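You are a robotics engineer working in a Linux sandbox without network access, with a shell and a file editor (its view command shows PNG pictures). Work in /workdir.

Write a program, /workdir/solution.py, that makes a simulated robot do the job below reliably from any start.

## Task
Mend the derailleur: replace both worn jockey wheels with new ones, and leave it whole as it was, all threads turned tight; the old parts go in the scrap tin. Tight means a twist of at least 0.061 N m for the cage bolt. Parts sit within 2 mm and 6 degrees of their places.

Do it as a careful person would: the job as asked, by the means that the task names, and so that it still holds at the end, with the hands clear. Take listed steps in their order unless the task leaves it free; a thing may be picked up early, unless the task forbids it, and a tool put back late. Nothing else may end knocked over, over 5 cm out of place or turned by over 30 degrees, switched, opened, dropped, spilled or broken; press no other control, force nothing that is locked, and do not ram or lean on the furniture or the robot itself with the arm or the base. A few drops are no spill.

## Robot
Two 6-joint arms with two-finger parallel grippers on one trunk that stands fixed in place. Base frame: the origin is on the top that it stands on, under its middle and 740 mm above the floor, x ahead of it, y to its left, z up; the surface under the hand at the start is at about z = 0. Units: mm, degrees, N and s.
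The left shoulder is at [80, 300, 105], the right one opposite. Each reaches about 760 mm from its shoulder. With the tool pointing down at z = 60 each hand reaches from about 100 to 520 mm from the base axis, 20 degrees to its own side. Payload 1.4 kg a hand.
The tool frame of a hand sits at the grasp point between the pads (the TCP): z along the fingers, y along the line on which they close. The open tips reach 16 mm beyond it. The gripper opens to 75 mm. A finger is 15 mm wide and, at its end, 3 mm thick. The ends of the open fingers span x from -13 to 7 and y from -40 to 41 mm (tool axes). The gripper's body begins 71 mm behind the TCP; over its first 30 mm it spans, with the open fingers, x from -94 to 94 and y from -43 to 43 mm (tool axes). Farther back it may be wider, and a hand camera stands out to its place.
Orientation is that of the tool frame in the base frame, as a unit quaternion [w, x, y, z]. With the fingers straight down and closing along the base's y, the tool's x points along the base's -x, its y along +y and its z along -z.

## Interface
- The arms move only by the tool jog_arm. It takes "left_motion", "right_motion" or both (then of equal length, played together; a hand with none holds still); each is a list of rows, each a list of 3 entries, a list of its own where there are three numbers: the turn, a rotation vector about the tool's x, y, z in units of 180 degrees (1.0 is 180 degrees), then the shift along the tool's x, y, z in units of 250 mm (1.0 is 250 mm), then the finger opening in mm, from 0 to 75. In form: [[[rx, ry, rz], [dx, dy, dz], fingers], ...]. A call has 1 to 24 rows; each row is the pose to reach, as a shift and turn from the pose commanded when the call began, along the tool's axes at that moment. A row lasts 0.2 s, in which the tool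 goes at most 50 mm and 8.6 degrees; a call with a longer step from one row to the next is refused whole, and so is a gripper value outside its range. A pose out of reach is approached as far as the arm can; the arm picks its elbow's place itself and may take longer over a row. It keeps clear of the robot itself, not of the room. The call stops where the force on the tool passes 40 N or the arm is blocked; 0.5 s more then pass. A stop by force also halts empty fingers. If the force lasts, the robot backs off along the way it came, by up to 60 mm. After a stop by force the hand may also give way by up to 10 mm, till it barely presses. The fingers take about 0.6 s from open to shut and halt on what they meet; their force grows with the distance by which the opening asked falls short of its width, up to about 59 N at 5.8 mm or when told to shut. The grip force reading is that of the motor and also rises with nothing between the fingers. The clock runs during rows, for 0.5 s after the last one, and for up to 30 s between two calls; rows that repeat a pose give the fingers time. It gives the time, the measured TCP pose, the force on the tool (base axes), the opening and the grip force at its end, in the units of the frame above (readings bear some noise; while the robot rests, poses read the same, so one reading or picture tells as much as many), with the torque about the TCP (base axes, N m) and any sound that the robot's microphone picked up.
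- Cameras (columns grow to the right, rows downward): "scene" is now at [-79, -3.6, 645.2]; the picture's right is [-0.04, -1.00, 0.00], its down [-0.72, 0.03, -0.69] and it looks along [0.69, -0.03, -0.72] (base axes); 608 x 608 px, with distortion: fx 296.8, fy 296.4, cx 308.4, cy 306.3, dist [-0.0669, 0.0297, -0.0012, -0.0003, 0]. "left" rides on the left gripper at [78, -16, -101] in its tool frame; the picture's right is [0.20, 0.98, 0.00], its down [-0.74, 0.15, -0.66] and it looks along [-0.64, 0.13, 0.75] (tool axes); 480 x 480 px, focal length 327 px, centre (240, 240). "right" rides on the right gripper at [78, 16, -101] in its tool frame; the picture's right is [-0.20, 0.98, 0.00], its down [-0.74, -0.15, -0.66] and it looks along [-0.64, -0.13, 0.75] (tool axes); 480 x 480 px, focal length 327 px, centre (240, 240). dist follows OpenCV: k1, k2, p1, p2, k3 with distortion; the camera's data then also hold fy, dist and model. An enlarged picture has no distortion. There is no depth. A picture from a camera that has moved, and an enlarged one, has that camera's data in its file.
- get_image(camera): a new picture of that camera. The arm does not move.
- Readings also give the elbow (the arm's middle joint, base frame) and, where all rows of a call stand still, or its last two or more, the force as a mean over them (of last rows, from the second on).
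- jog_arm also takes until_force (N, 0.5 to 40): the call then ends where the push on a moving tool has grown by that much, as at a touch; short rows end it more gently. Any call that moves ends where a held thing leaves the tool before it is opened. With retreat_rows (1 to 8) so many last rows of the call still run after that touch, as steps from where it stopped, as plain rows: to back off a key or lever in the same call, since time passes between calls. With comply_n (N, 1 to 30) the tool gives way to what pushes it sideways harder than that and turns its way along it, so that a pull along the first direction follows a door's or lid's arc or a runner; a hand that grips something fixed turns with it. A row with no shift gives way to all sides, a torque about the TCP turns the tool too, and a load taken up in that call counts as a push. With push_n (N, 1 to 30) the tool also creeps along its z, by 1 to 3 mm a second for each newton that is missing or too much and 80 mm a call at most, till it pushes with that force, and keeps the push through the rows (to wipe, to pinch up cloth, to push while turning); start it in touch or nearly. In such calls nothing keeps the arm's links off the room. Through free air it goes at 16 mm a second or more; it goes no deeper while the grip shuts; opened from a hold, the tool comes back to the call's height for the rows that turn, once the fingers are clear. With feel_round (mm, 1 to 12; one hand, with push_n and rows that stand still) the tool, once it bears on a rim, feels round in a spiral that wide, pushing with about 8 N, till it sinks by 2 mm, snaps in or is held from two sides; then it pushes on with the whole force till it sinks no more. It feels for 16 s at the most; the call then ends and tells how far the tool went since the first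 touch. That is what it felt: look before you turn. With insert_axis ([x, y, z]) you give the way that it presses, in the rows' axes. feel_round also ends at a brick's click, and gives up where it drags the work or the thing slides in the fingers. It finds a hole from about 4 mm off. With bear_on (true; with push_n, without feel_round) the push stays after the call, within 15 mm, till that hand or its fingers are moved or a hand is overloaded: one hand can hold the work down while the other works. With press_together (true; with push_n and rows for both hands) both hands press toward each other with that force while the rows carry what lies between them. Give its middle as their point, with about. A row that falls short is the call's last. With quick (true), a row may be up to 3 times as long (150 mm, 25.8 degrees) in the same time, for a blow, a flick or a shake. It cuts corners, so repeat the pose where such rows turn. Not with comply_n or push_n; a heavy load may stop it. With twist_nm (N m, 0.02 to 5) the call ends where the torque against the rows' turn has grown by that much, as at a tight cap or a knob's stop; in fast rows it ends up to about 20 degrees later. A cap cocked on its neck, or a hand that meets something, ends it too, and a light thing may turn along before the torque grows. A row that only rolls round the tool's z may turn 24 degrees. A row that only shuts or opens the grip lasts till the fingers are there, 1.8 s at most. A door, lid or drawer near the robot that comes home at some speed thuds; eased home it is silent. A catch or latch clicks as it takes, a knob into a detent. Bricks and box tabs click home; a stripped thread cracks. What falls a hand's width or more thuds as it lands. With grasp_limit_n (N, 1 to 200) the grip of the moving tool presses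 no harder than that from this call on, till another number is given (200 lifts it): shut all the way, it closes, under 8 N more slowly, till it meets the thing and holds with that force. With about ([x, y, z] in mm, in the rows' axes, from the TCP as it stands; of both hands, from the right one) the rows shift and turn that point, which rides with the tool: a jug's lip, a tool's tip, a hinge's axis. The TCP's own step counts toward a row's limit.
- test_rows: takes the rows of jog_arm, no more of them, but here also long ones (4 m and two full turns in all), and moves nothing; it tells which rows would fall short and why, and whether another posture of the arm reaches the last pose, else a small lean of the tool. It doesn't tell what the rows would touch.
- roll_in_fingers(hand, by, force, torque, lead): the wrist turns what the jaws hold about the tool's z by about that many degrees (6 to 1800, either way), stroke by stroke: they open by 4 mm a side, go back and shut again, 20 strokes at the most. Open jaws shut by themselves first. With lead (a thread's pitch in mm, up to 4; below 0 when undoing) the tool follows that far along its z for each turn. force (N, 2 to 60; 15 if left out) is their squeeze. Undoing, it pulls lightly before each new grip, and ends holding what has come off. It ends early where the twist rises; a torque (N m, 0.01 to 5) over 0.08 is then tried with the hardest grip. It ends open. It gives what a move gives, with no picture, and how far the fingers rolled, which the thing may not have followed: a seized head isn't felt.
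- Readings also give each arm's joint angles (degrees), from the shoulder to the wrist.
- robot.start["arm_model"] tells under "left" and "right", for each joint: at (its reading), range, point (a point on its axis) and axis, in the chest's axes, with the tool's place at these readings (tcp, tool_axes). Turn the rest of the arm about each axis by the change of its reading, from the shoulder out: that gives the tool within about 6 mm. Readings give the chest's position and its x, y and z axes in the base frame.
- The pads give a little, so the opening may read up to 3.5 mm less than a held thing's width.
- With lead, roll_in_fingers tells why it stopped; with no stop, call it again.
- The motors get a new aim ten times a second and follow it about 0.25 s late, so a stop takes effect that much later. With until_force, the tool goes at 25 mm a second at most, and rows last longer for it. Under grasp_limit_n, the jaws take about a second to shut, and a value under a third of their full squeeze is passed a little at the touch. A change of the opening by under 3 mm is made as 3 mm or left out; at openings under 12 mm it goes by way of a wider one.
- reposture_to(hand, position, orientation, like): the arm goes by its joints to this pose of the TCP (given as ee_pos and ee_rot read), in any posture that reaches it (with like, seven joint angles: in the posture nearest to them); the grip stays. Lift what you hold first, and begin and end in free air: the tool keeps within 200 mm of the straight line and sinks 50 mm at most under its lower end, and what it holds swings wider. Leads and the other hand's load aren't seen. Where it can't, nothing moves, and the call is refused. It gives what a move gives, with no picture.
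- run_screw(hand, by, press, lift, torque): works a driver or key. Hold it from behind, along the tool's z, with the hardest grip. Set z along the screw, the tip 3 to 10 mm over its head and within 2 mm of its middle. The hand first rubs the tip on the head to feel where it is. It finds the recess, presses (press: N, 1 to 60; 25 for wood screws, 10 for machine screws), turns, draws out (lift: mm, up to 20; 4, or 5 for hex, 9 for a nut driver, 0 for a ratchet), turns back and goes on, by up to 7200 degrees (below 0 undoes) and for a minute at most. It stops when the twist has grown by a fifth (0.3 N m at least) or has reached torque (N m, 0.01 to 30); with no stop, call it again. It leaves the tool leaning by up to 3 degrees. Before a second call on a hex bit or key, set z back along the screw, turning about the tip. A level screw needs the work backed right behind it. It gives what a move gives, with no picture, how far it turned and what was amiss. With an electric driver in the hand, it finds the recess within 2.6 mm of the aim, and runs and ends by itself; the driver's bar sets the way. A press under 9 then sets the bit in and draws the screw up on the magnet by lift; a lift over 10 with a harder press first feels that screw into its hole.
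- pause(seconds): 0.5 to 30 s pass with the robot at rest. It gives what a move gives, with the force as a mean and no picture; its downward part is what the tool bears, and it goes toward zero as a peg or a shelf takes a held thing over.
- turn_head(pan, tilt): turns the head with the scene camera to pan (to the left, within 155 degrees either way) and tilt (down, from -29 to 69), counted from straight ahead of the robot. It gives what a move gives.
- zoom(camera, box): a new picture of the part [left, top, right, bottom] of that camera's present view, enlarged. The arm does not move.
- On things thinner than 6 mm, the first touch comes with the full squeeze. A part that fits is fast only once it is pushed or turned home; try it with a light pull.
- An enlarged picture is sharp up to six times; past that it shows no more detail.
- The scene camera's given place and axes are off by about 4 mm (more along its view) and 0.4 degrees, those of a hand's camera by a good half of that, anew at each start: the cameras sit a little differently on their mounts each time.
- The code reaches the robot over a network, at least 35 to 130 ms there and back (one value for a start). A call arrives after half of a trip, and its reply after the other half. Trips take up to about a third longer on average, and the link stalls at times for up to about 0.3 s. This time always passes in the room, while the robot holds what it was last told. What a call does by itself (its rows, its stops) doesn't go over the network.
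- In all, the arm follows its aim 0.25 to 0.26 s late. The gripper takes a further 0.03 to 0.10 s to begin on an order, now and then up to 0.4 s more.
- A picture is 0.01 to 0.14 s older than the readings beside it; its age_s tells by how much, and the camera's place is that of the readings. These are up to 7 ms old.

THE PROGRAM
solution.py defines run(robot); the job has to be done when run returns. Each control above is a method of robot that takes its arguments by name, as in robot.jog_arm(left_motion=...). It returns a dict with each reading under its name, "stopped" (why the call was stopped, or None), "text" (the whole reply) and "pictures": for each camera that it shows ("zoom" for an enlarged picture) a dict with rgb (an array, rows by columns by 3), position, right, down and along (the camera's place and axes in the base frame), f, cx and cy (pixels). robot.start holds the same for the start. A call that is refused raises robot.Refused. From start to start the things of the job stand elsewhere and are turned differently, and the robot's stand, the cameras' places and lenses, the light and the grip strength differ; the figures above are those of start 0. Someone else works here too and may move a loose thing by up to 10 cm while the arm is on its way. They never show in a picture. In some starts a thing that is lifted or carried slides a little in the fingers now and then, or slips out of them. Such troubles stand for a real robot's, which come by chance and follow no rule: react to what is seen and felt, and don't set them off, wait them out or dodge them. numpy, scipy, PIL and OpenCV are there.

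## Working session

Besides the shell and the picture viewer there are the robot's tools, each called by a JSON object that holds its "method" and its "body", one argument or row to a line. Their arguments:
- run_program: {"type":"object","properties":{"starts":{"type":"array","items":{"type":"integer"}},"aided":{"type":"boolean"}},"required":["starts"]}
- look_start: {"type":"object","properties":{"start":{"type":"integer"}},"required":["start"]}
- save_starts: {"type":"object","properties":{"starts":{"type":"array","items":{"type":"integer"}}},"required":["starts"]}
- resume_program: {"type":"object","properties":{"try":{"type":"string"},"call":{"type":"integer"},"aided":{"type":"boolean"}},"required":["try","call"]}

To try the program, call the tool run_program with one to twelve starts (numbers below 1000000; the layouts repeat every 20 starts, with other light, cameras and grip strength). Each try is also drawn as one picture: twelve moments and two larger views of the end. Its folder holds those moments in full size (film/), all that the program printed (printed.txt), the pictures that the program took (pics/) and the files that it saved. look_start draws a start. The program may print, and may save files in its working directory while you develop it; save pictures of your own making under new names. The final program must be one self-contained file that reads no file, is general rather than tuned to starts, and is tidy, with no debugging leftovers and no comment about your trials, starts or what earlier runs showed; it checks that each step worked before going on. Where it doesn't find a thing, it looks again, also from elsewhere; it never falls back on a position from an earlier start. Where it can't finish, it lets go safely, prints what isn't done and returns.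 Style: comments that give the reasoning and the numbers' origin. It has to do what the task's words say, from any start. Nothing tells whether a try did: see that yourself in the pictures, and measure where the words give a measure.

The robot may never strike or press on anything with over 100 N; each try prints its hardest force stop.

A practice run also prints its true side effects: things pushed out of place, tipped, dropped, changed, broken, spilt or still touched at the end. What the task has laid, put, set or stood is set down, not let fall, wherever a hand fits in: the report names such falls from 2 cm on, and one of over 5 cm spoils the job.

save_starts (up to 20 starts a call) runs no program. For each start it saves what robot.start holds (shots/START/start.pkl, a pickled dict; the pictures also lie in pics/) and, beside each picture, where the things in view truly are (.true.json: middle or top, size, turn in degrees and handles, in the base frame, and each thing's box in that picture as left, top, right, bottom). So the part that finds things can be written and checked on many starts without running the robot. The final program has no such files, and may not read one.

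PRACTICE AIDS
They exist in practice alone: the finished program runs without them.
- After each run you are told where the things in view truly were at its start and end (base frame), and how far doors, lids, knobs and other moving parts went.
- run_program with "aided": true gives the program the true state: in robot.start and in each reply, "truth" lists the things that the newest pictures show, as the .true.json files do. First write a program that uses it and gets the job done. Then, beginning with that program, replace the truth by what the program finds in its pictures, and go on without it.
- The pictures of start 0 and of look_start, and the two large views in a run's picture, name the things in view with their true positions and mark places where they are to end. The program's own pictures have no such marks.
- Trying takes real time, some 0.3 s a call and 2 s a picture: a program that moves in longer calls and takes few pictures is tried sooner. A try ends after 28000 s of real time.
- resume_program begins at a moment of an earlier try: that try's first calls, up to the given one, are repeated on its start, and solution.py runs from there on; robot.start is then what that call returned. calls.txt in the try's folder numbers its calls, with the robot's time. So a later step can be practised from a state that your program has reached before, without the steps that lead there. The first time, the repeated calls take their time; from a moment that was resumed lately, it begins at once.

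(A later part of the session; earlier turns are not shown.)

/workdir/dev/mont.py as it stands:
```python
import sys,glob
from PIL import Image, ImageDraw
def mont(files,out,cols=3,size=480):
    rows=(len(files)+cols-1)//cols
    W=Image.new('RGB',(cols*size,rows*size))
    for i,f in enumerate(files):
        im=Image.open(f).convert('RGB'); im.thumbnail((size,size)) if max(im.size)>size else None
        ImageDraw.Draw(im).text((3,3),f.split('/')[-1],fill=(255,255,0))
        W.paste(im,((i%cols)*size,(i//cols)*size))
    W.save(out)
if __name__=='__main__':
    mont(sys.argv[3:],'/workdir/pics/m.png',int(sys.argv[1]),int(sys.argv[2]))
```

```bash
cd /workdir; cut -c1-330 runs/007_start0/dev.txt; python3 dev/mont.py 3 480 $(ls runs/007_start0/pics/*zoom.png)
```

```text
mount 79 0.8586956521739131 [0.6  3.08 0.7 ]
  look 0 right t 4.0 fit 285 0.93 tip [-35.48 -60.75 106.55] surprise [  8.32 -13.71  -3.18] yaw 45.1 tilt 2.3 state [ -1.25   0.97  -0.05   1.99   0.    -1.52 -10.07   2.17]
  look 1 right t 6.1 fit 231 0.91 tip [-38.05 -37.55  79.36] surprise [-0.39 -1.45 -0.7 ] yaw 40.0 tilt 0.7 state [ -1.28   0.66   0.55   1.88  -0.02  -1.6  -11.33   2.05]
    settle [ 1.94 -1.55 -0.65] qerr [ 0.71  0.28 -0.45  0.56  0.62  0.73] sag [ 0.53 -0.69  1.56 -1.73  1.14  0.49]
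    settle [0.14 0.08 2.5 ] qerr [ 0.08 -0.17  0.76 -0.77  0.17  0.17] sag [ 0.58 -0.81  2.09 -2.26  1.26  0.61]
    settle [ 0.15  0.42 -2.05] qerr [-0.21 -0.01 -0.43  0.56 -0.34 -0.22] sag [ 0.44 -0.82  1.79 -1.87  1.03  0.46]
    settle [-0.75 -0.41  0.22] qerr [ 0.13 -0.05  0.07 -0.26  0.33  0.21] sag [ 0.53 -0.84  1.84 -2.05  1.25  0.6 ]
    settle [ 0.8   0.87 -0.18] qerr [-0.17  0.    0.    0.26 -0.27 -0.08] sag [ 0.41 -0.84  1.84 -1.87  1.06  0.55]
    settle [-2.51 -2.57 -0.56] qerr [ 0.2   0.03 -0.31 -0.47  0.29  0.14] sag [ 0.55 -0.82  1.63 -2.2   1.27  0.65]
    settle [2.54 2.31 0.91] qerr [-0.16 -0.01  0.35  0.4  -0.36 -0.42] sag [ 0.44 -0.83  1.87 -1.93  1.02  0.35]
    settle [-2.17 -1.74 -0.8 ] qerr [ 0.14  0.   -0.29 -0.31  0.35  0.33] sag [ 0.54 -0.83  1.67 -2.14  1.26  0.58]
  look 2 right t 14.4 fit 224 0.91 tip [-39.13 -34.77  78.54] surprise [-0.26 -0.25 -0.43] yaw 39.9 tilt 0.5 state [ -1.13   0.62   0.71   1.83  -0.03  -1.48 -12.07   2.62]
    settle [ 0.19 -0.35  0.12] qerr [ 0.12  0.13 -0.13  0.11  0.16  0.34] sag [ 0.51 -0.73  1.44 -1.66  1.22  0.6 ]
  look 3 right t 15.9 fit 193 0.88 tip [-39.9  -35.5   67.24] surprise [-0.37  1.1   0.21] yaw 40.5 tilt 0.4 state [ -0.97   0.68   0.57   1.82  -0.01  -1.5  -11.68   2.6 ]
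    settle [0.1  0.5  0.24] qerr [-0.    0.3  -0.28  0.36  0.22  0.49] sag [ 0.51 -0.73  1.44 -1.66  1.22  0.6 ]
    settle [-0.53 -0.4   1.09] qerr [ 0.02  0.09  0.11 -0.29  0.01 -0.15] sag [ 0.52 -0.66  1.52 -1.86  1.23  0.5 ]
    settle [ 0.94 -0.15 -0.57] qerr [ 0.01  0.04 -0.15  0.3  -0.23 -0.04] sag [ 0.53 -0.64  1.42 -1.66  1.07  0.46]
    settle [-0.24 -0.2   1.6 ] qerr [ 0.01 -0.08  0.44 -0.55  0.06  0.2 ] sag [ 0.53 -0.7   1.72 -2.04  1.11  0.6 ]
    settle [ 0.5   0.06 -2.08] qerr [ 0.03  0.08 -0.54  0.69 -0.13 -0.39] sag [ 0.54 -0.65  1.35 -1.56  1.02  0.33]
    settle [-1.59  0.78  1.4 ] qerr [-0.28 -0.01  0.3  -0.48  0.05  0.02] sag [ 0.35 -0.65  1.55 -1.89  1.05  0.35]
    settle [ 0.37 -0.94 -0.52] qerr [ 0.07  0.03 -0.17  0.11 -0.13  0.23] sag [ 0.4  -0.63  1.44 -1.82  0.96  0.51]
    settle [-2.29  1.44 -0.41] qerr [-0.18 -0.01 -0.11 -0.04  0.4  -0.5 ] sag [ 0.27 -0.64  1.38 -1.85  1.24  0.16]
    settle [-1.06  1.91  0.33] qerr [-0.27  0.12 -0.05  0.14  0.11 -0.44] sag [ 0.17 -0.52  1.41 -1.63  1.21 -0.03]
    settle [ 1.18 -2.87  1.65] qerr [ 0.33 -0.04  0.38 -0.66 -0.24  0.53] sag [ 0.4  -0.55  1.68 -2.09  1.05  0.34]
    settle [ 0.14  0.93 -0.21] qerr [-0.06  0.26 -0.32  0.49  0.04 -0.23] sag [ 0.35 -0.37  1.45 -1.75  1.07  0.18]
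    settle [-0.27 -2.76  0.67] qerr [ 0.24  0.08 -0.02 -0.45 -0.1   0.4 ] sag [ 0.52 -0.31  1.44 -2.06  1.    0.46]
    settle [ 0.32  2.37 -0.32] qerr [-0.08  0.   -0.01  0.41  0.29 -0.26] sag [ 0.46 -0.31  1.43 -1.77  1.21  0.27]
    settle [ 1.29 -1.55 -0.1 ] qerr [ 0.26 -0.12  0.12 -0.12 -0.08  0.46] sag [ 0.65 -0.4   1.52 -1.86  1.15  0.6 ]
    settle [-0.2   1.08 -0.66] qerr [-0.13  0.02 -0.15  0.3   0.02 -0.19] sag [ 0.55 -0.38  1.41 -1.65  1.16  0.46]
    settle [-1.07 -1.42 -0.05] qerr [ 0.13  0.08 -0.17 -0.2   0.1  -0.04] sag [ 0.65 -0.34  1.32 -1.79  1.21  0.43]
  look 4 right t 33.6 fit 170 0.92 tip [-38.91 -36.46  58.24] surprise [ 0.92 -1.33 -0.32] yaw 40.2 tilt 0.7 state [ -1.27   0.61   0.75   1.79   0.11  -1.57 -11.76   1.91]
 right t 33.6 tip [-38.91 -36.46  58.24] yaw 40.2 tilt 0.7 w 19.5 grip 0.1 F [-0.6 -2.1  0.7] T [0.06, -0.01, -0.01]  
shut right t 35.4 tip [-39.04 -35.95  58.11] yaw 40.4 tilt 0.5 w 7.0 grip 59.5 F [-2.4 -2.7 -0.2] T [0.05, -0.03, -0.04]  
  look 5 right t 35.4 fit 188 0.88 tip [-39.14 -35.85  58.27] surprise [-0.11  0.22  0.17] yaw 40.6 tilt 0.5 state [ -1.25   0.6    0.73   1.81   0.11  -1.6  -11.69   1.8 ]
open right t 37.2 tip [-38.89 -35.47  58.37] yaw 40.6 tilt 0.7 w 17.2 grip 0.0 F [-1.4 -0.6 -0.3] T [-0.03, 0.04, 0.06]  
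rolled right t 113.9 tip [-44.23 -34.44  60.87] yaw 169.7 tilt 2.0 w 74.9 grip 0.0 F [ 0.1 -1.1  0.6] T [0.06, 0.04, 0.01]  fingers rolled: -103.0 | strokes: 5
  look 6 right t 113.9 fit 210 0.88 tip [-43.51 -36.59  59.58] surprise [ 0.13 -1.64 -1.77] yaw 169.8 tilt 1.8 state [ -1.3    0.66   0.98   1.89  -0.22  -1.69 -13.57   2.58]
   truth silver cage plate [295.0, -54.0, 56.0] -90.0 0
   truth cage bolt [295.0, -18.0, 57.0] -90.0 0
   truth cage bolt [295.0, -90.0, 57.0] 9.0 0
rolled right t 156.7 tip [-41.64 -34.19  58.76] yaw 143.3 tilt 1.9 w 7.0 grip 47.2 F [2.5 2.8 1.8] T [0.02, -0.01, -0.03] the arm has no room for the strokes fingers rolled: -9.0 | strokes: 3 | stopped: the arm has no room for the strokes
  look 7 right t 156.7 fit 278 0.9 tip [-41.1  -34.97  58.83] surprise [ 0.23 -0.3  -0.22] yaw 143.3 tilt 1.8 state [ -1.44   0.68   1.01   1.89  -0.23  -1.81 -13.39   2.29]
   truth silver cage plate [295.0, -54.0, 56.0] -90.0 0
   truth cage bolt [295.0, -18.0, 57.0] -90.0 0
   truth cage bolt [295.0, -90.0, 57.0] 16.0 0
rolled right t 230.1 tip [-36.01 -37.26  59.27] yaw 162.8 tilt 2.0 w 74.5 grip 0.1 F [-0.9 -1.   1.1] T [-0.08, 0.03, -0.04]  fingers rolled: -3.0 | strokes: 3
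  look 8 right t 230.1 fit 257 0.96 tip [-35.36 -37.99  59.77] surprise [ 0.27 -0.22  0.37] yaw 162.7 tilt 1.7 state [ -1.53   0.66   0.93   1.92  -0.34  -1.77 -13.4    2.6 ]
   truth silver cage plate [295.0, -54.0, 56.0] -90.0 0
   truth cage bolt [294.0, -90.0, 57.0] 18.0 0
rolled right t 235.1 tip [-26.34 -37.36  57.92] yaw 162.8 tilt 3.6 w 0.0 grip 23.1 F [1.8 0.5 1.2] T [0.0, -0.08, -0.02] the jaws are shut, and hold nothing fingers rolled: 0.0 | strokes: 0 | stopped: the jaws are shut, and hold nothing
  look 9 right t 235.1 fit 283 0.9 tip [-24.33 -37.82  58.43] surprise [ 1.53 -0.3   0.19] yaw 162.8 tilt 3.7 state [ -1.74   0.74   0.87   1.76  -0.04  -1.89 -12.78   2.18]
   truth silver cage plate [294.0, -54.0, 56.0] -91.0 0
   truth cage bolt [294.0, -18.0, 57.0] -90.0 0
   truth cage bolt [294.0, -90.0, 57.0] 18.0 0
```

View /workdir/pics/m.png

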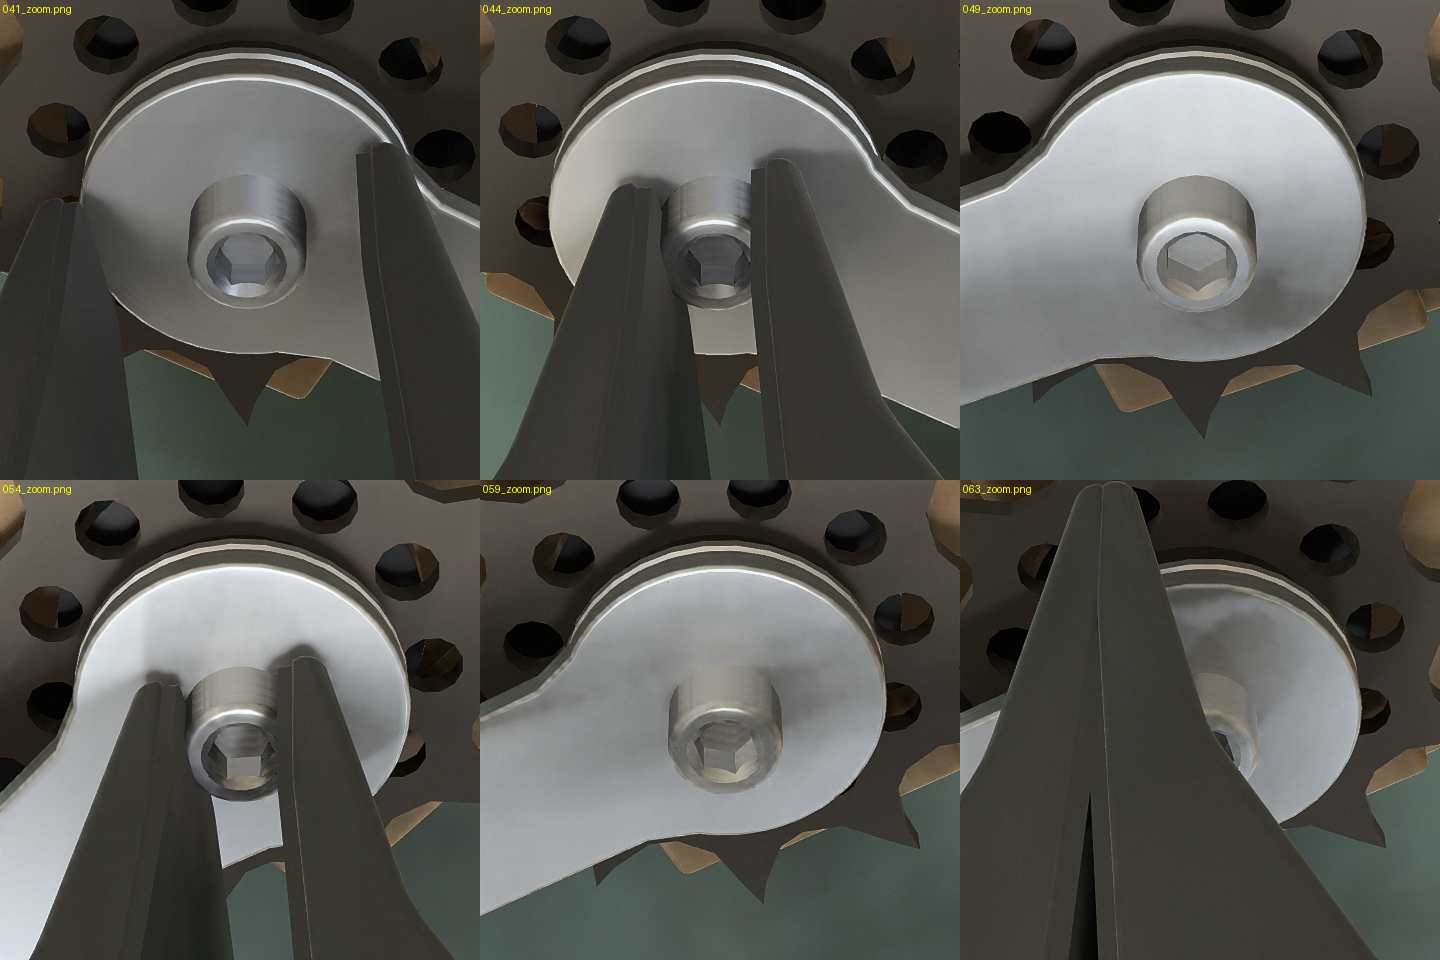

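```bash
cd /workdir; ls; ls dev runs; cat dev/build.sh; wc -l dev/*.py
```

```text
__pycache__
dev
pics
runs
shots
solution.py
start0
dev:
ba.pkl
ba.py
bp.py
build.sh
devhooks.py
e1.py
e2.py
e3.py
e4.py
e5.py
e5b.py
fing.pkl
fing.py
kin.py
lib0.py
lib1.py
mont.py
p1_geo.py
p2_model.py
p3_vis.py
p4_hand.py
t0.py
t1.pkl
t1.py
t2.py
t3.pkl
t3.py
t4.py
vis0.py

runs:
001_start0
003_start0
004_start0
005_start0
006_start1
006_start2
006_start3
006_start4
007_start0
#!/bin/bash
cd /workdir/dev; cat p1_geo.py p2_model.py p3_vis.py p4_hand.py devhooks.py "$@" > ../solution.py; python3 -m py_compile ../solution.py
   29 dev/ba.py
   16 dev/bp.py
   33 dev/devhooks.py
   12 dev/e1.py
   15 dev/e2.py
   11 dev/e3.py
   13 dev/e4.py
   19 dev/e5.py
   16 dev/e5b.py
   69 dev/fing.py
   43 dev/kin.py
   30 dev/lib0.py
   69 dev/lib1.py
   12 dev/mont.py
  202 dev/p1_geo.py
   59 dev/p2_model.py
  207 dev/p3_vis.py
  181 dev/p4_hand.py
   17 dev/t0.py
   16 dev/t1.py
   19 dev/t2.py
   14 dev/t3.py
   13 dev/t4.py
  151 dev/vis0.py
 1266 total
```

```bash
cd /workdir/dev; cat p1_geo.py p2_model.py
```

```text
import cv2
import numpy as np
from scipy.spatial.transform import Rotation

# ----------------------------------------------------------------------------------------------
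# Geometry.  Lengths are in mm.  "Board frame": origin under the job board's middle, on the table
# top; x runs along the board's short side away from the robot, y to the left, z up.
# ----------------------------------------------------------------------------------------------


def vec(*values):
    return np.array(values, float)


def norm(v):
    return float(np.linalg.norm(v))


def turn(rotvec):
    """Rotation matrix of a rotation vector in radians."""
    return cv2.Rodrigues(np.asarray(rotvec, float))[0]


def turn_of(matrix):
    """Rotation vector in radians of a rotation matrix."""
    return Rotation.from_matrix(matrix).as_rotvec()


def about_z(degrees):
    return turn(vec(0, 0, np.radians(degrees)))


def wrap(angle, period=360.0):
    return (angle + period / 2) % period - period / 2


def pointing_down(yaw):
    """Tool axes with the fingers straight down.  At yaw 0 the camera is on the robot's side."""
    return about_z(yaw) @ np.diag([-1.0, 1.0, -1.0])


class Pose:
    """A rigid transform: the place p and the axes R of one frame in another."""

    def __init__(self, p=(0, 0, 0), R=np.eye(3)):
        self.p, self.R = np.array(p, float), np.array(R, float)

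    def __matmul__(self, other):
        return Pose(self.p + self.R @ other.p, self.R @ other.R)

    def __call__(self, points):
        return np.asarray(points, float) @ self.R.T + self.p

    def inverse(self):
        return Pose(-self.R.T @ self.p, self.R.T)

    def shifted(self, x=0.0, y=0.0, z=0.0):
        return Pose(self.p + vec(x, y, z), self.R)

    def stepped(self, step):
        """Shifted by step[:3] and turned by step[3:] about its own place, in the outer axes."""
        return Pose(self.p + step[:3], turn(step[3:]) @ self.R)

    def step_to(self, other):
        return np.r_[other.p - self.p, turn_of(other.R @ self.R.T)]

    @property
    def yaw(self):
        """Heading of the y axis, which is the same for a part and for a tool pointing down."""
        return float(np.degrees(np.arctan2(-self.R[0, 1], self.R[1, 1])))

    @property
    def tilt(self):
        return float(np.degrees(np.arccos(min(1.0, abs(self.R[2, 2])))))


class Arm:
    """Kinematics of one arm from the robot's own description; angles in degrees."""

    JOINTS = [0, 1, 3, 4, 5, 6]  # entry 2 of the description has no axis and no range

    def __init__(self, start, side):
        model, chest = start["arm_model"][side], np.array(start["chest position"])
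        self.at = np.array(model["at"])[self.JOINTS]
        self.range = np.array(model["range"])[self.JOINTS]
        self.points = np.array(model["point"])[self.JOINTS] + chest
        axes = np.array(model["axis"])[self.JOINTS]
        self.axes = axes / np.linalg.norm(axes, axis=1)[:, None]
        self.tool = Pose(model["tcp"] + chest, turn(turn_of(np.array(model["tool_axes"]).T)))

    def forward(self, q):
        """The tool's pose, and its shift and turn for each radian of each joint."""
        R, shift, axes, points = np.eye(3), np.zeros(3), [], []
        for axis, point, angle in zip(self.axes, self.points, np.radians(q - self.at)):
            axes.append(R @ axis)
            points.append(R @ point + shift)
            R = R @ turn(axis * angle)
            shift = points[-1] - R @ point
        pose, axes = Pose(shift, R) @ self.tool, np.array(axes)
        return pose, np.vstack([np.cross(axes, pose.p - np.array(points)).T, axes.T])

    def inverse(self, goal, seed):
        """Joint angles for a pose, whatever their ranges; None beyond the arm's length."""
        q, weight = seed.copy(), vec(1, 1, 1, 200, 200, 200)  # 200 mm: the wrist's length
        for _ in range(40):
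            pose, jacobian = self.forward(q)
            error, jacobian = pose.step_to(goal) * weight, jacobian * weight[:, None]
            if norm(error) < 0.01:
                return q
            step = np.degrees(np.linalg.solve(jacobian.T @ jacobian + 10 * np.eye(6), jacobian.T @ error))
            q += step * min(1.0, 25 / np.abs(step).max())
        return None

    def margin(self, q):
        """Degrees left to the nearest end of a joint's range."""
        return float(np.minimum(q - self.range[:, 0], self.range[:, 1] - q).min())


# What a surface is made of.  VAGUE things hide others but their own outline is not trusted.
MAT, WOOD, DARK, STEEL, RED, VAGUE = range(6)


class Solid:
    """A convex prism along its frame's z, with points on its edges for the cameras to find."""

    def __init__(self, outline, z0, z1, stuff, spacing=None, circle=None, pose=Pose()):
        self.outline, self.z0, self.z1, self.stuff = np.array(outline, float), z0, z1, stuff
        self.spacing, self.circle, self.pose = spacing, circle, pose
        sides = np.roll(self.outline, -1, 0) - self.outline
        out = np.c_[sides[:, 1], -sides[:, 0]] / np.linalg.norm(sides, axis=1)[:, None]
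        self.normals = np.vstack([np.c_[out, np.zeros(len(out))], [[0, 0, 1], [0, 0, -1]]]) @ pose.R.T
        self.offsets = np.r_[(out * self.outline).sum(1), z1, -z0] + self.normals @ pose.p

    def at(self, pose):
        return Solid(self.outline, self.z0, self.z1, self.stuff, self.spacing, self.circle, pose @ self.pose)

    def unmarked(self):
        return Solid(self.outline, self.z0, self.z1, self.stuff, pose=self.pose)

    def edges(self, eye):
        """Points on the edges, and the edges' directions there."""
        points, ways = [np.zeros((0, 3))], [np.zeros((0, 3))]

        def line(a, b):
            count = int(norm(b - a) / self.spacing)
            points.append(a + np.outer((np.arange(count) + 0.8) / (count + 0.6), b - a))
            ways.append(np.tile((b - a) / norm(b - a), (count, 1)))

        if self.spacing and self.circle is None:
            for a, b in zip(self.outline, np.roll(self.outline, -1, 0)):
                line(np.r_[a, self.z0], np.r_[b, self.z0])
                line(np.r_[a, self.z1], np.r_[b, self.z1])
                line(np.r_[a, self.z0], np.r_[a, self.z1])
        elif self.spacing:
            middle, radius = vec(*self.circle[:2]), self.circle[2]
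            out = ring(0, 0, 1, int(2 * np.pi * radius / self.spacing))
            for z in (self.z0, self.z1):
                points.append(np.c_[middle + radius * out, np.full(len(out), z)])
                ways.append(np.c_[-out[:, 1], out[:, 0], np.zeros(len(out))])
            # A cylinder's flanks are the two lines where the sight grazes it.
            sight = self.pose.inverse()(eye)[:2] - middle
            for sign in (-1, 1):
                angle = np.arctan2(sight[1], sight[0]) + sign * np.arccos(min(1.0, radius / norm(sight)))
                foot = middle + radius * vec(np.cos(angle), np.sin(angle))
                line(np.r_[foot, self.z0], np.r_[foot, self.z1])
        return self.pose(np.vstack(points)), np.vstack(ways) @ self.pose.R.T

    def clearance(self, points):
        """About how far the nearest of the points is outside of the solid."""
        return float((points @ self.normals.T - self.offsets).max(1).min())


def ring(x, y, radius, count):
    angles = np.arange(count) * 2 * np.pi / count
    return np.c_[x + radius * np.cos(angles), y + radius * np.sin(angles)]


def box(x0, x1, y0, y1, z0, z1, stuff, spacing=None):
    return Solid([(x0, y0), (x1, y0), (x1, y1), (x0, y1)], z0, z1, stuff, spacing)


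def cylinder(x, y, radius, z0, z1, stuff, spacing=None):
    # 20 sides, 0.6 % larger so that they straddle the circle.
    return Solid(ring(x, y, 1.006 * radius, 20), z0, z1, stuff, spacing, (x, y, radius))


def first_hit(solids, eye, rays):
    """For each ray: how far it goes, and what it meets.  Past the board lies the wooden table."""
    reach, stuff = np.full(len(rays), np.inf), np.full(len(rays), WOOD)
    for solid in solids:
        slope = rays @ solid.normals.T
        slope[slope == 0] = 1e-12
        crossing = (solid.offsets - solid.normals @ eye) / slope
        enter = np.where(slope < 0, crossing, -np.inf).max(1)
        hit = (enter > 0) & (enter < reach) & (enter < np.where(slope > 0, crossing, np.inf).min(1))
        reach[hit], stuff[hit] = enter[hit], solid.stuff
    return reach, stuff


def placed(solids, pose):
    return [solid.at(pose) for solid in solids]


# ----------------------------------------------------------------------------------------------
# The job board and the parts.
# ----------------------------------------------------------------------------------------------
MAT_Z = 9.0
FIXTURES = [
    box(-134.8, 134.8, -280, 280, MAT_Z - 0.01, MAT_Z, MAT, 9),
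    box(-63.7, -16.3, -62.0, -18.3, MAT_Z, 42.4, WOOD, 3),   # block under the cage's end
    box(-53.1, -41.7, 50.1, 77.9, MAT_Z, 30.6, WOOD, 3),     # four cheeks round the derailleur
    box(-3.4, 43.7, 77.5, 91.3, MAT_Z, 30.6, WOOD, 3),
    box(-3.4, 43.7, 36.6, 50.2, MAT_Z, 30.6, WOOD, 3),
    box(81.0, 92.6, 37.8, 65.7, MAT_Z, 30.6, WOOD, 3),
    box(69.5, 100.8, -126.2, -94.5, MAT_Z, 48.6, WOOD, 3),   # the driver's stand
    box(-101.8, -88.2, -140.8, -89.5, MAT_Z, 26.8, WOOD, 3),  # holder for the bolts
    box(-103.2, -65.0, -202.9, -195.8, MAT_Z, 20.8, WOOD, 3),  # two rails for the plate
    box(-103.2, -65.0, -234.7, -228.0, MAT_Z, 20.8, WOOD, 3),
    cylinder(90, 150, 8.8, MAT_Z, 21, WOOD, 3),              # four pegs for wheels
    cylinder(90, 215, 8.8, MAT_Z, 21, WOOD, 3),
    cylinder(-70, 145, 8.8, MAT_Z, 21, WOOD),
    cylinder(-70, 230, 8.8, MAT_Z, 21, WOOD),
]
DERAILLEUR = [
    cylinder(-26, 64, 14.7, MAT_Z, 44.4, DARK, 3),           # the cage's pivot
    box(-14, 48, 50.5, 77.4, MAT_Z, 37, DARK),               # the link and its steel cover
    box(-7.6, 43, 54.2, 73.8, 37, 37.7, STEEL, 3),
    box(42, 80, 37, 77, MAT_Z, 48, VAGUE),                   # hanger end and barrel adjuster
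    box(46, 72, 70, 100, 18, 36, VAGUE),
    box(-53, -27, -49, 60, 41, 46, VAGUE),                   # inner cage plate
]
DRIVER = [box(76, 94, -150, -70, 114, 134, VAGUE), cylinder(85, -110, 6, 49, 114, VAGUE)]
POSTS = [vec(-40, -36), vec(-40, 36)]
PEGS = [vec(-70, 145), vec(-70, 230)]
PLATE_HOME = Pose((-40, 0, 56))
PLATE = [cylinder(0, y, 11.95, -0.5, 2, STEEL, 2.5) for y in (-36, 36)] + [box(-7.75, 7.75, -30, 30, -0.5, 2, STEEL, 2.5)] + [cylinder(0, y, 11.8, -4, -0.4, VAGUE) for y in (-36, 36)]
BOLT = [cylinder(0, 0, 4.3, 1, 6, STEEL)]
WORN = [cylinder(0, 0, 25, -1.5, 1, VAGUE), cylinder(0, 0, 15, -1.5, 1.5, DARK), cylinder(0, 0, 10.5, 3.99, 4, STEEL, 2)]
NEW = [cylinder(0, 0, 25, -1.5, 1, VAGUE), cylinder(0, 0, 15, -1.5, 1.5, RED), cylinder(0, 0, 10.5, 3.99, 4, STEEL, 2)]
TIN = [box(-64, 64, -52, 52, 0, 27, VAGUE)]

# ----------------------------------------------------------------------------------------------
# The hand, in tool axes.
# ----------------------------------------------------------------------------------------------
TIP_Z = 15.0
# Straight stretches of one finger's outline, y counted outward from its pad: (from, to, points,
# the side on which the background lies).
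FINGER_LINES = [((6.06, 3.41, 11), (5.95, 7.39, -11), 12, 1), ((6.07, 10.71, -20), (5.92, 21.72, -46), 14, 1),
                ((-9.96, 0, 10), (-46.69, 0, -40), 20, -1)]
FINGER_TIP = [(6, 0, 15), (6, 3, 15), (-7, 0, 15), (-7, 3, 15)]
FINGER_KNEE = [(6, 0, -15), (6, 8.5, -15), (-28, 0, -15), (-28, 8.5, -15)]
FINGER_ROOT = [(6, 0, -66), (6, 25, -52), (6, 28, -70), (-62, 0, -62), (-62, 25, -62)]
PALM = [(x, y, z) for x in (14, -90) for y in (-75, 75) for z in (-70, -100)]


def nominal_mount(side):
    """A hand camera's pose in its tool frame, as the robot's data sheet gives it."""
    s = 1 if side == "right" else -1
    axes = np.array([(-0.2039 * s, 0.979, 0), (-0.7398, -0.1537 * s, -0.6551), (-0.6413, -0.1339 * s, 0.7555)])
    return Pose((77.7, 16 * s, -100.7), turn(turn_of(axes.T)))
```

```bash
cd /workdir/dev; cat p3_vis.py
```

```text
# ----------------------------------------------------------------------------------------------
# Seeing: a model's edges are drawn into a picture, and its pose is bent till they lie on the
# picture's own edges.
# ----------------------------------------------------------------------------------------------
class View:
    """A picture without distortion, the camera's pose, and the part of it that fingers hide."""

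    def __init__(self, picture, camera):
        self.rgb, self.camera = picture["rgb"], camera
        self.f, self.centre = picture["f"], vec(picture["cx"], picture["cy"]) - 0.5
        self.size = self.rgb.shape[0]
        self.hidden = np.zeros(self.rgb.shape[:2], bool)
        self._smooth = {}
        # The mat's red-to-green ratio takes the light's colour out of what follows.
        pixels = self.rgb[::4, ::4].reshape(-1, 3).astype(float)
        ratio = pixels[:, 0] / (pixels[:, 1] + 1)
        green = (ratio > 0.45) & (ratio < 0.92) & (pixels[:, 1] > 35) & (pixels[:, 2] < 1.15 * pixels[:, 1])
        self.mat_ratio = float(np.median(ratio[green])) if green.sum() > 50 else 0.8

    def smooth(self, sigma):
        if sigma not in self._smooth:
            self._smooth[sigma] = cv2.GaussianBlur(self.rgb.astype(np.float32), (0, 0), sigma)
        return self._smooth[sigma]

    def project(self, points):
        local = self.camera.inverse()(points)
        return local[..., :2] / np.maximum(local[..., 2:], 1.0) * self.f + self.centre

    def depth(self, points):
        return (points - self.camera.p) @ self.camera.R[:, 2]

    def rays(self, pixels):
        pixels = np.atleast_2d(pixels)
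        return np.c_[(pixels - self.centre) / self.f, np.ones(len(pixels))] @ self.camera.R.T

    def on_level(self, pixels, z):
        rays = self.rays(pixels)
        return self.camera.p + rays * (z - self.camera.p[2]) / rays[:, 2:]

    def shows(self, pixels):
        inside = (pixels.min(-1) > 3) & (pixels.max(-1) < self.size - 4)
        index = np.clip(pixels, 0, self.size - 1).astype(int)
        return inside & ~self.hidden[index[..., 1], index[..., 0]]

    def sample(self, pixels, sigma):
        pixels = pixels.astype(np.float32)
        return cv2.remap(self.smooth(sigma), pixels[..., 0], pixels[..., 1], cv2.INTER_LINEAR,
                         borderMode=cv2.BORDER_REPLICATE)

    def hide_fingers(self, tool, opening):
        mask = np.zeros(self.hidden.shape, np.uint8)
        pieces = [(np.array(piece) + vec(0, opening / 2, 0)) * vec(1, sign, 1)
                  for piece in (FINGER_TIP + FINGER_KNEE, FINGER_KNEE + FINGER_ROOT) for sign in (1, -1)]
        for piece in pieces + [PALM]:
            corners = np.round(self.project(tool(piece))).astype(np.int32)
            cv2.fillConvexPoly(mask, cv2.convexHull(corners), 1)
        grow = 2 * int(self.f / 80) + 1  # 4 px in the plain picture: the blur's width
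        self.hidden = cv2.dilate(mask, cv2.getStructuringElement(cv2.MORPH_ELLIPSE, (grow, grow))) > 0

    def contrast(self):
        """For each pair of stuffs, the mix of R, G and B that rises from the first to the second."""
        warm = 1.5 * vec(1, -self.mat_ratio, 0)  # zero on the mat, in light and in shadow alike
        table = np.zeros((6, 6, 3))
        for a, b, mix in [(MAT, WOOD, warm), (DARK, WOOD, warm), (DARK, MAT, vec(0, 1, 0)),
                          (DARK, STEEL, vec(0.3, 0.4, 0.3)), (MAT, STEEL, vec(1, -0.4 * self.mat_ratio, 0)),
                          (RED, STEEL, vec(-0.6, 1, 0)), (MAT, RED, warm), (STEEL, WOOD, vec(1, 0, -1))]:
            table[a, b], table[b, a] = mix, -mix
        return table

    def across(self, points, ways):
        """Where edge points fall in the picture, and the directions across their edges."""
        pixels = self.project(points)
        along = self.project(points + 0.1 * ways) - pixels
        length = np.linalg.norm(along, axis=1) + 1e-9
        return pixels, np.c_[-along[:, 1], along[:, 0]] / length[:, None], length

    def expected_edges(self, solids, others=()):
        """The solids' edge points that should show as a border between two known stuffs."""
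        found = [solid.edges(self.camera.p) for solid in solids]
        points, ways = np.vstack([f[0] for f in found]), np.vstack([f[1] for f in found])
        pixels, normals, length = self.across(points, ways)
        depth = self.depth(points)
        keep = (depth > 30) & self.shows(pixels) & (length * depth > 0.03 * self.f)  # not seen end on
        points, pixels, normals, depth = points[keep], pixels[keep], normals[keep], depth[keep]
        gap = 2.5 * max(1.0, self.f / 500)  # both stuffs must reach this far, in px
        probes = np.vstack([pixels + step * normals for step in (0, -0.3, 0.3, -gap, gap)])
        reach, stuff = first_hit([*solids, *others], self.camera.p, self.rays(probes))
        reach, stuff = reach.reshape(5, -1), stuff.reshape(5, -1)
        mixes = self.contrast()[stuff[1], stuff[2]]
        keep = (reach[0] > depth - 1) & (stuff[1] == stuff[3]) & (stuff[2] == stuff[4]) & mixes.any(1)
        return points[keep], normals[keep], mixes[keep]

    def seek_edges(self, points, normals, mixes, reach):
        """Along each normal, the steepest rise within reach px: its place and its steepness."""
        pixels, steps = self.project(points), np.arange(-reach - 0.5, reach + 0.75, 0.5)
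        lines = pixels[:, None] + steps[:, None] * normals[:, None]
        along = np.c_[normals[:, 1], -normals[:, 0]][:, None]
        colours = sum(self.sample(lines + side * along, 1.5 if reach > 5 else 0.9) for side in (-1.5, 0, 1.5)) / 3
        profile = (colours * mixes[:, None]).sum(2)
        rise, steps, rows = profile[:, 2:] - profile[:, :-2], steps[1:-1], np.arange(len(points))
        best = np.argmax(rise * (1 - 0.5 * (steps / reach) ** 2), 1)  # the nearer of two is favoured
        for _ in range(3):
            best = np.clip(best, 1, len(steps) - 2)
            best += np.argmax([rise[rows, best + k] for k in (-1, 0, 1)], 0) - 1
        best = np.clip(best, 1, len(steps) - 2)
        a, b, c = (rise[rows, best + k] for k in (-1, 0, 1))
        offset = steps[best] + 0.5 * np.clip((a - c) / np.minimum(2 * (a - 2 * b + c), -1e-6), -1, 1)
        peak = (b >= a) & (b >= c) & (b > 1.2)  # grey levels a px; less than that is grain
        return pixels + offset[:, None] * normals, np.where(peak, b, 0.0)

    def slopes(self, points, normals, about):
        """Px that each point moves across its edge for a shift, and a turn about a place, of the model."""
        local = self.camera.inverse()(points)
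        shift = np.c_[normals, -(normals * local[:, :2]).sum(1) / local[:, 2]] * self.f / local[:, 2:]
        shift = shift @ self.camera.R.T
        return np.c_[shift, np.cross(points - about, shift)]

    def support(self, points, normals, mixes, sigma):
        """For each of many placings of the same edge points, how well the picture bears it out."""
        pixels = self.project(points)
        rise = self.sample(pixels + sigma / 2 * normals, sigma) - self.sample(pixels - sigma / 2 * normals, sigma)
        return (np.clip((rise * mixes).sum(-1) / 8, -0.3, 1) * self.shows(pixels)).sum(-1)


class Fit:
    """A fitted pose, the edge points that bore it out, and what they told (an inverse covariance)."""

    def __init__(self, pose, agreeing=0, expected=0, information=np.zeros((6, 6))):
        self.pose, self.agreeing, self.information = pose, agreeing, information
        self.share = agreeing / max(expected, 1)


def fit_edges(view, guess, spread, edges_at, reaches, moves_camera, start=None):
    """Robust Gauss-Newton fit of the camera's or a part's pose; spread is the guess's covariance."""
    pose, stiffness = start or guess, np.linalg.inv(spread)
    fit = Fit(pose)
    for reach in reaches:
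        if moves_camera:
            view.camera = pose
        points, normals, mixes = edges_at(pose)
        if len(points) < 6:
            return Fit(pose)
        found, steepness = view.seek_edges(points, normals, mixes, reach)
        own = pose.inverse()(points)
        for round_ in range(5):
            if moves_camera:
                view.camera = pose
            else:
                points = pose(own)
            misses = ((found - view.project(points)) * normals).sum(1)
            slopes = view.slopes(points, normals, pose.p) * (-1 if moves_camera else 1)
            weights = np.clip(steepness / 5, 0, 1) / (1 + (misses / max(reach / (2 + round_), 0.6)) ** 2) ** 2
            information = slopes.T @ (slopes * weights[:, None])
            pull = slopes.T @ (weights * misses) - stiffness @ guess.step_to(pose)
            pose = pose.stepped(np.linalg.solve(information + stiffness, pull))
        agree = (steepness > 0) & (np.abs(misses) < max(1.0, view.f / 600))
        fit = Fit(pose, int(agree.sum()), len(points), information)
        fit.pixels, fit.agree = view.project(points), agree  # DEV
    if moves_camera:
        view.camera = pose
    return fit


def spread_of(shift, degrees):
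    """Covariance of a pose from the spreads of its shift and its turn (a number or one for each axis)."""
    return np.diag(np.r_[np.ones(3) * shift, np.ones(3) * np.radians(degrees)] ** 2)


def find_camera(view, solids, others, spread, lost):
    """The camera's pose over the board.  When lost, turns of up to 8 degrees are searched first."""
    guess = start = view.camera
    if lost:
        points, normals, mixes = view.expected_edges(solids, others)
        if len(points) < 20:
            return Fit(guess)
        pick = np.linspace(0, len(points) - 1, min(len(points), 200)).astype(int)
        nod = np.arange(-8, 8.1, 0.6)
        turns = Rotation.from_rotvec([(a, b, c) for a in nod for b in nod for c in range(-6, 7, 2)], degrees=True)
        turns = turns.as_matrix()
        local = np.einsum("nj,vjk->vnk", guess.inverse()(points[pick]), turns)
        best = np.argmax(view.support(guess(local), normals[pick], mixes[pick], 3.0))
        start = Pose(guess.p, guess.R @ turns[best])
    reaches = (14, 10, 7, 4, 3) if lost else (9, 5, 3)
    return fit_edges(view, guess, spread, lambda pose: view.expected_edges(solids, others), reaches, True, start)


def find_mount(picture, side, opening):
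    """A hand camera's true pose in its tool frame, from the outline of the open fingers."""
    guess, points, ways, outward = nominal_mount(side), [], [], []
    for sign in (1, -1):
        for a, b, count, background in FINGER_LINES:
            a, b = ((vec(*end) + vec(0, opening / 2, 0)) * vec(1, sign, 1) for end in (a, b))
            points += list(np.linspace(a, b, count))
            ways += [(b - a) / norm(b - a)] * count
            outward += [vec(0, sign * background, 0)] * count
    view, points = View(picture, guess), np.array(points)
    pixels, normals, _ = view.across(points, np.array(ways))
    normals *= np.sign(((view.project(points + outward) - pixels) * normals).sum(1))[:, None]
    mixes = np.tile((0.5, 0.5, 0.0), (len(points), 1))  # the fingers are darker than all behind them
    # The mounts differ by about 2 mm and a quarter of a degree; four times that is searched.
    grid = np.arange(-8, 8.1, 1.0)
    shifts = np.array([(a, b, c) for a in grid for b in grid for c in grid])
    best = shifts[np.argmax(view.support(points - shifts[:, None], normals, mixes, 2.0))]
    return fit_edges(view, guess, spread_of(2.5, 0.25), lambda pose: (points, normals, mixes), (6, 4, 3), True,
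                     guess.shifted(*best))
```

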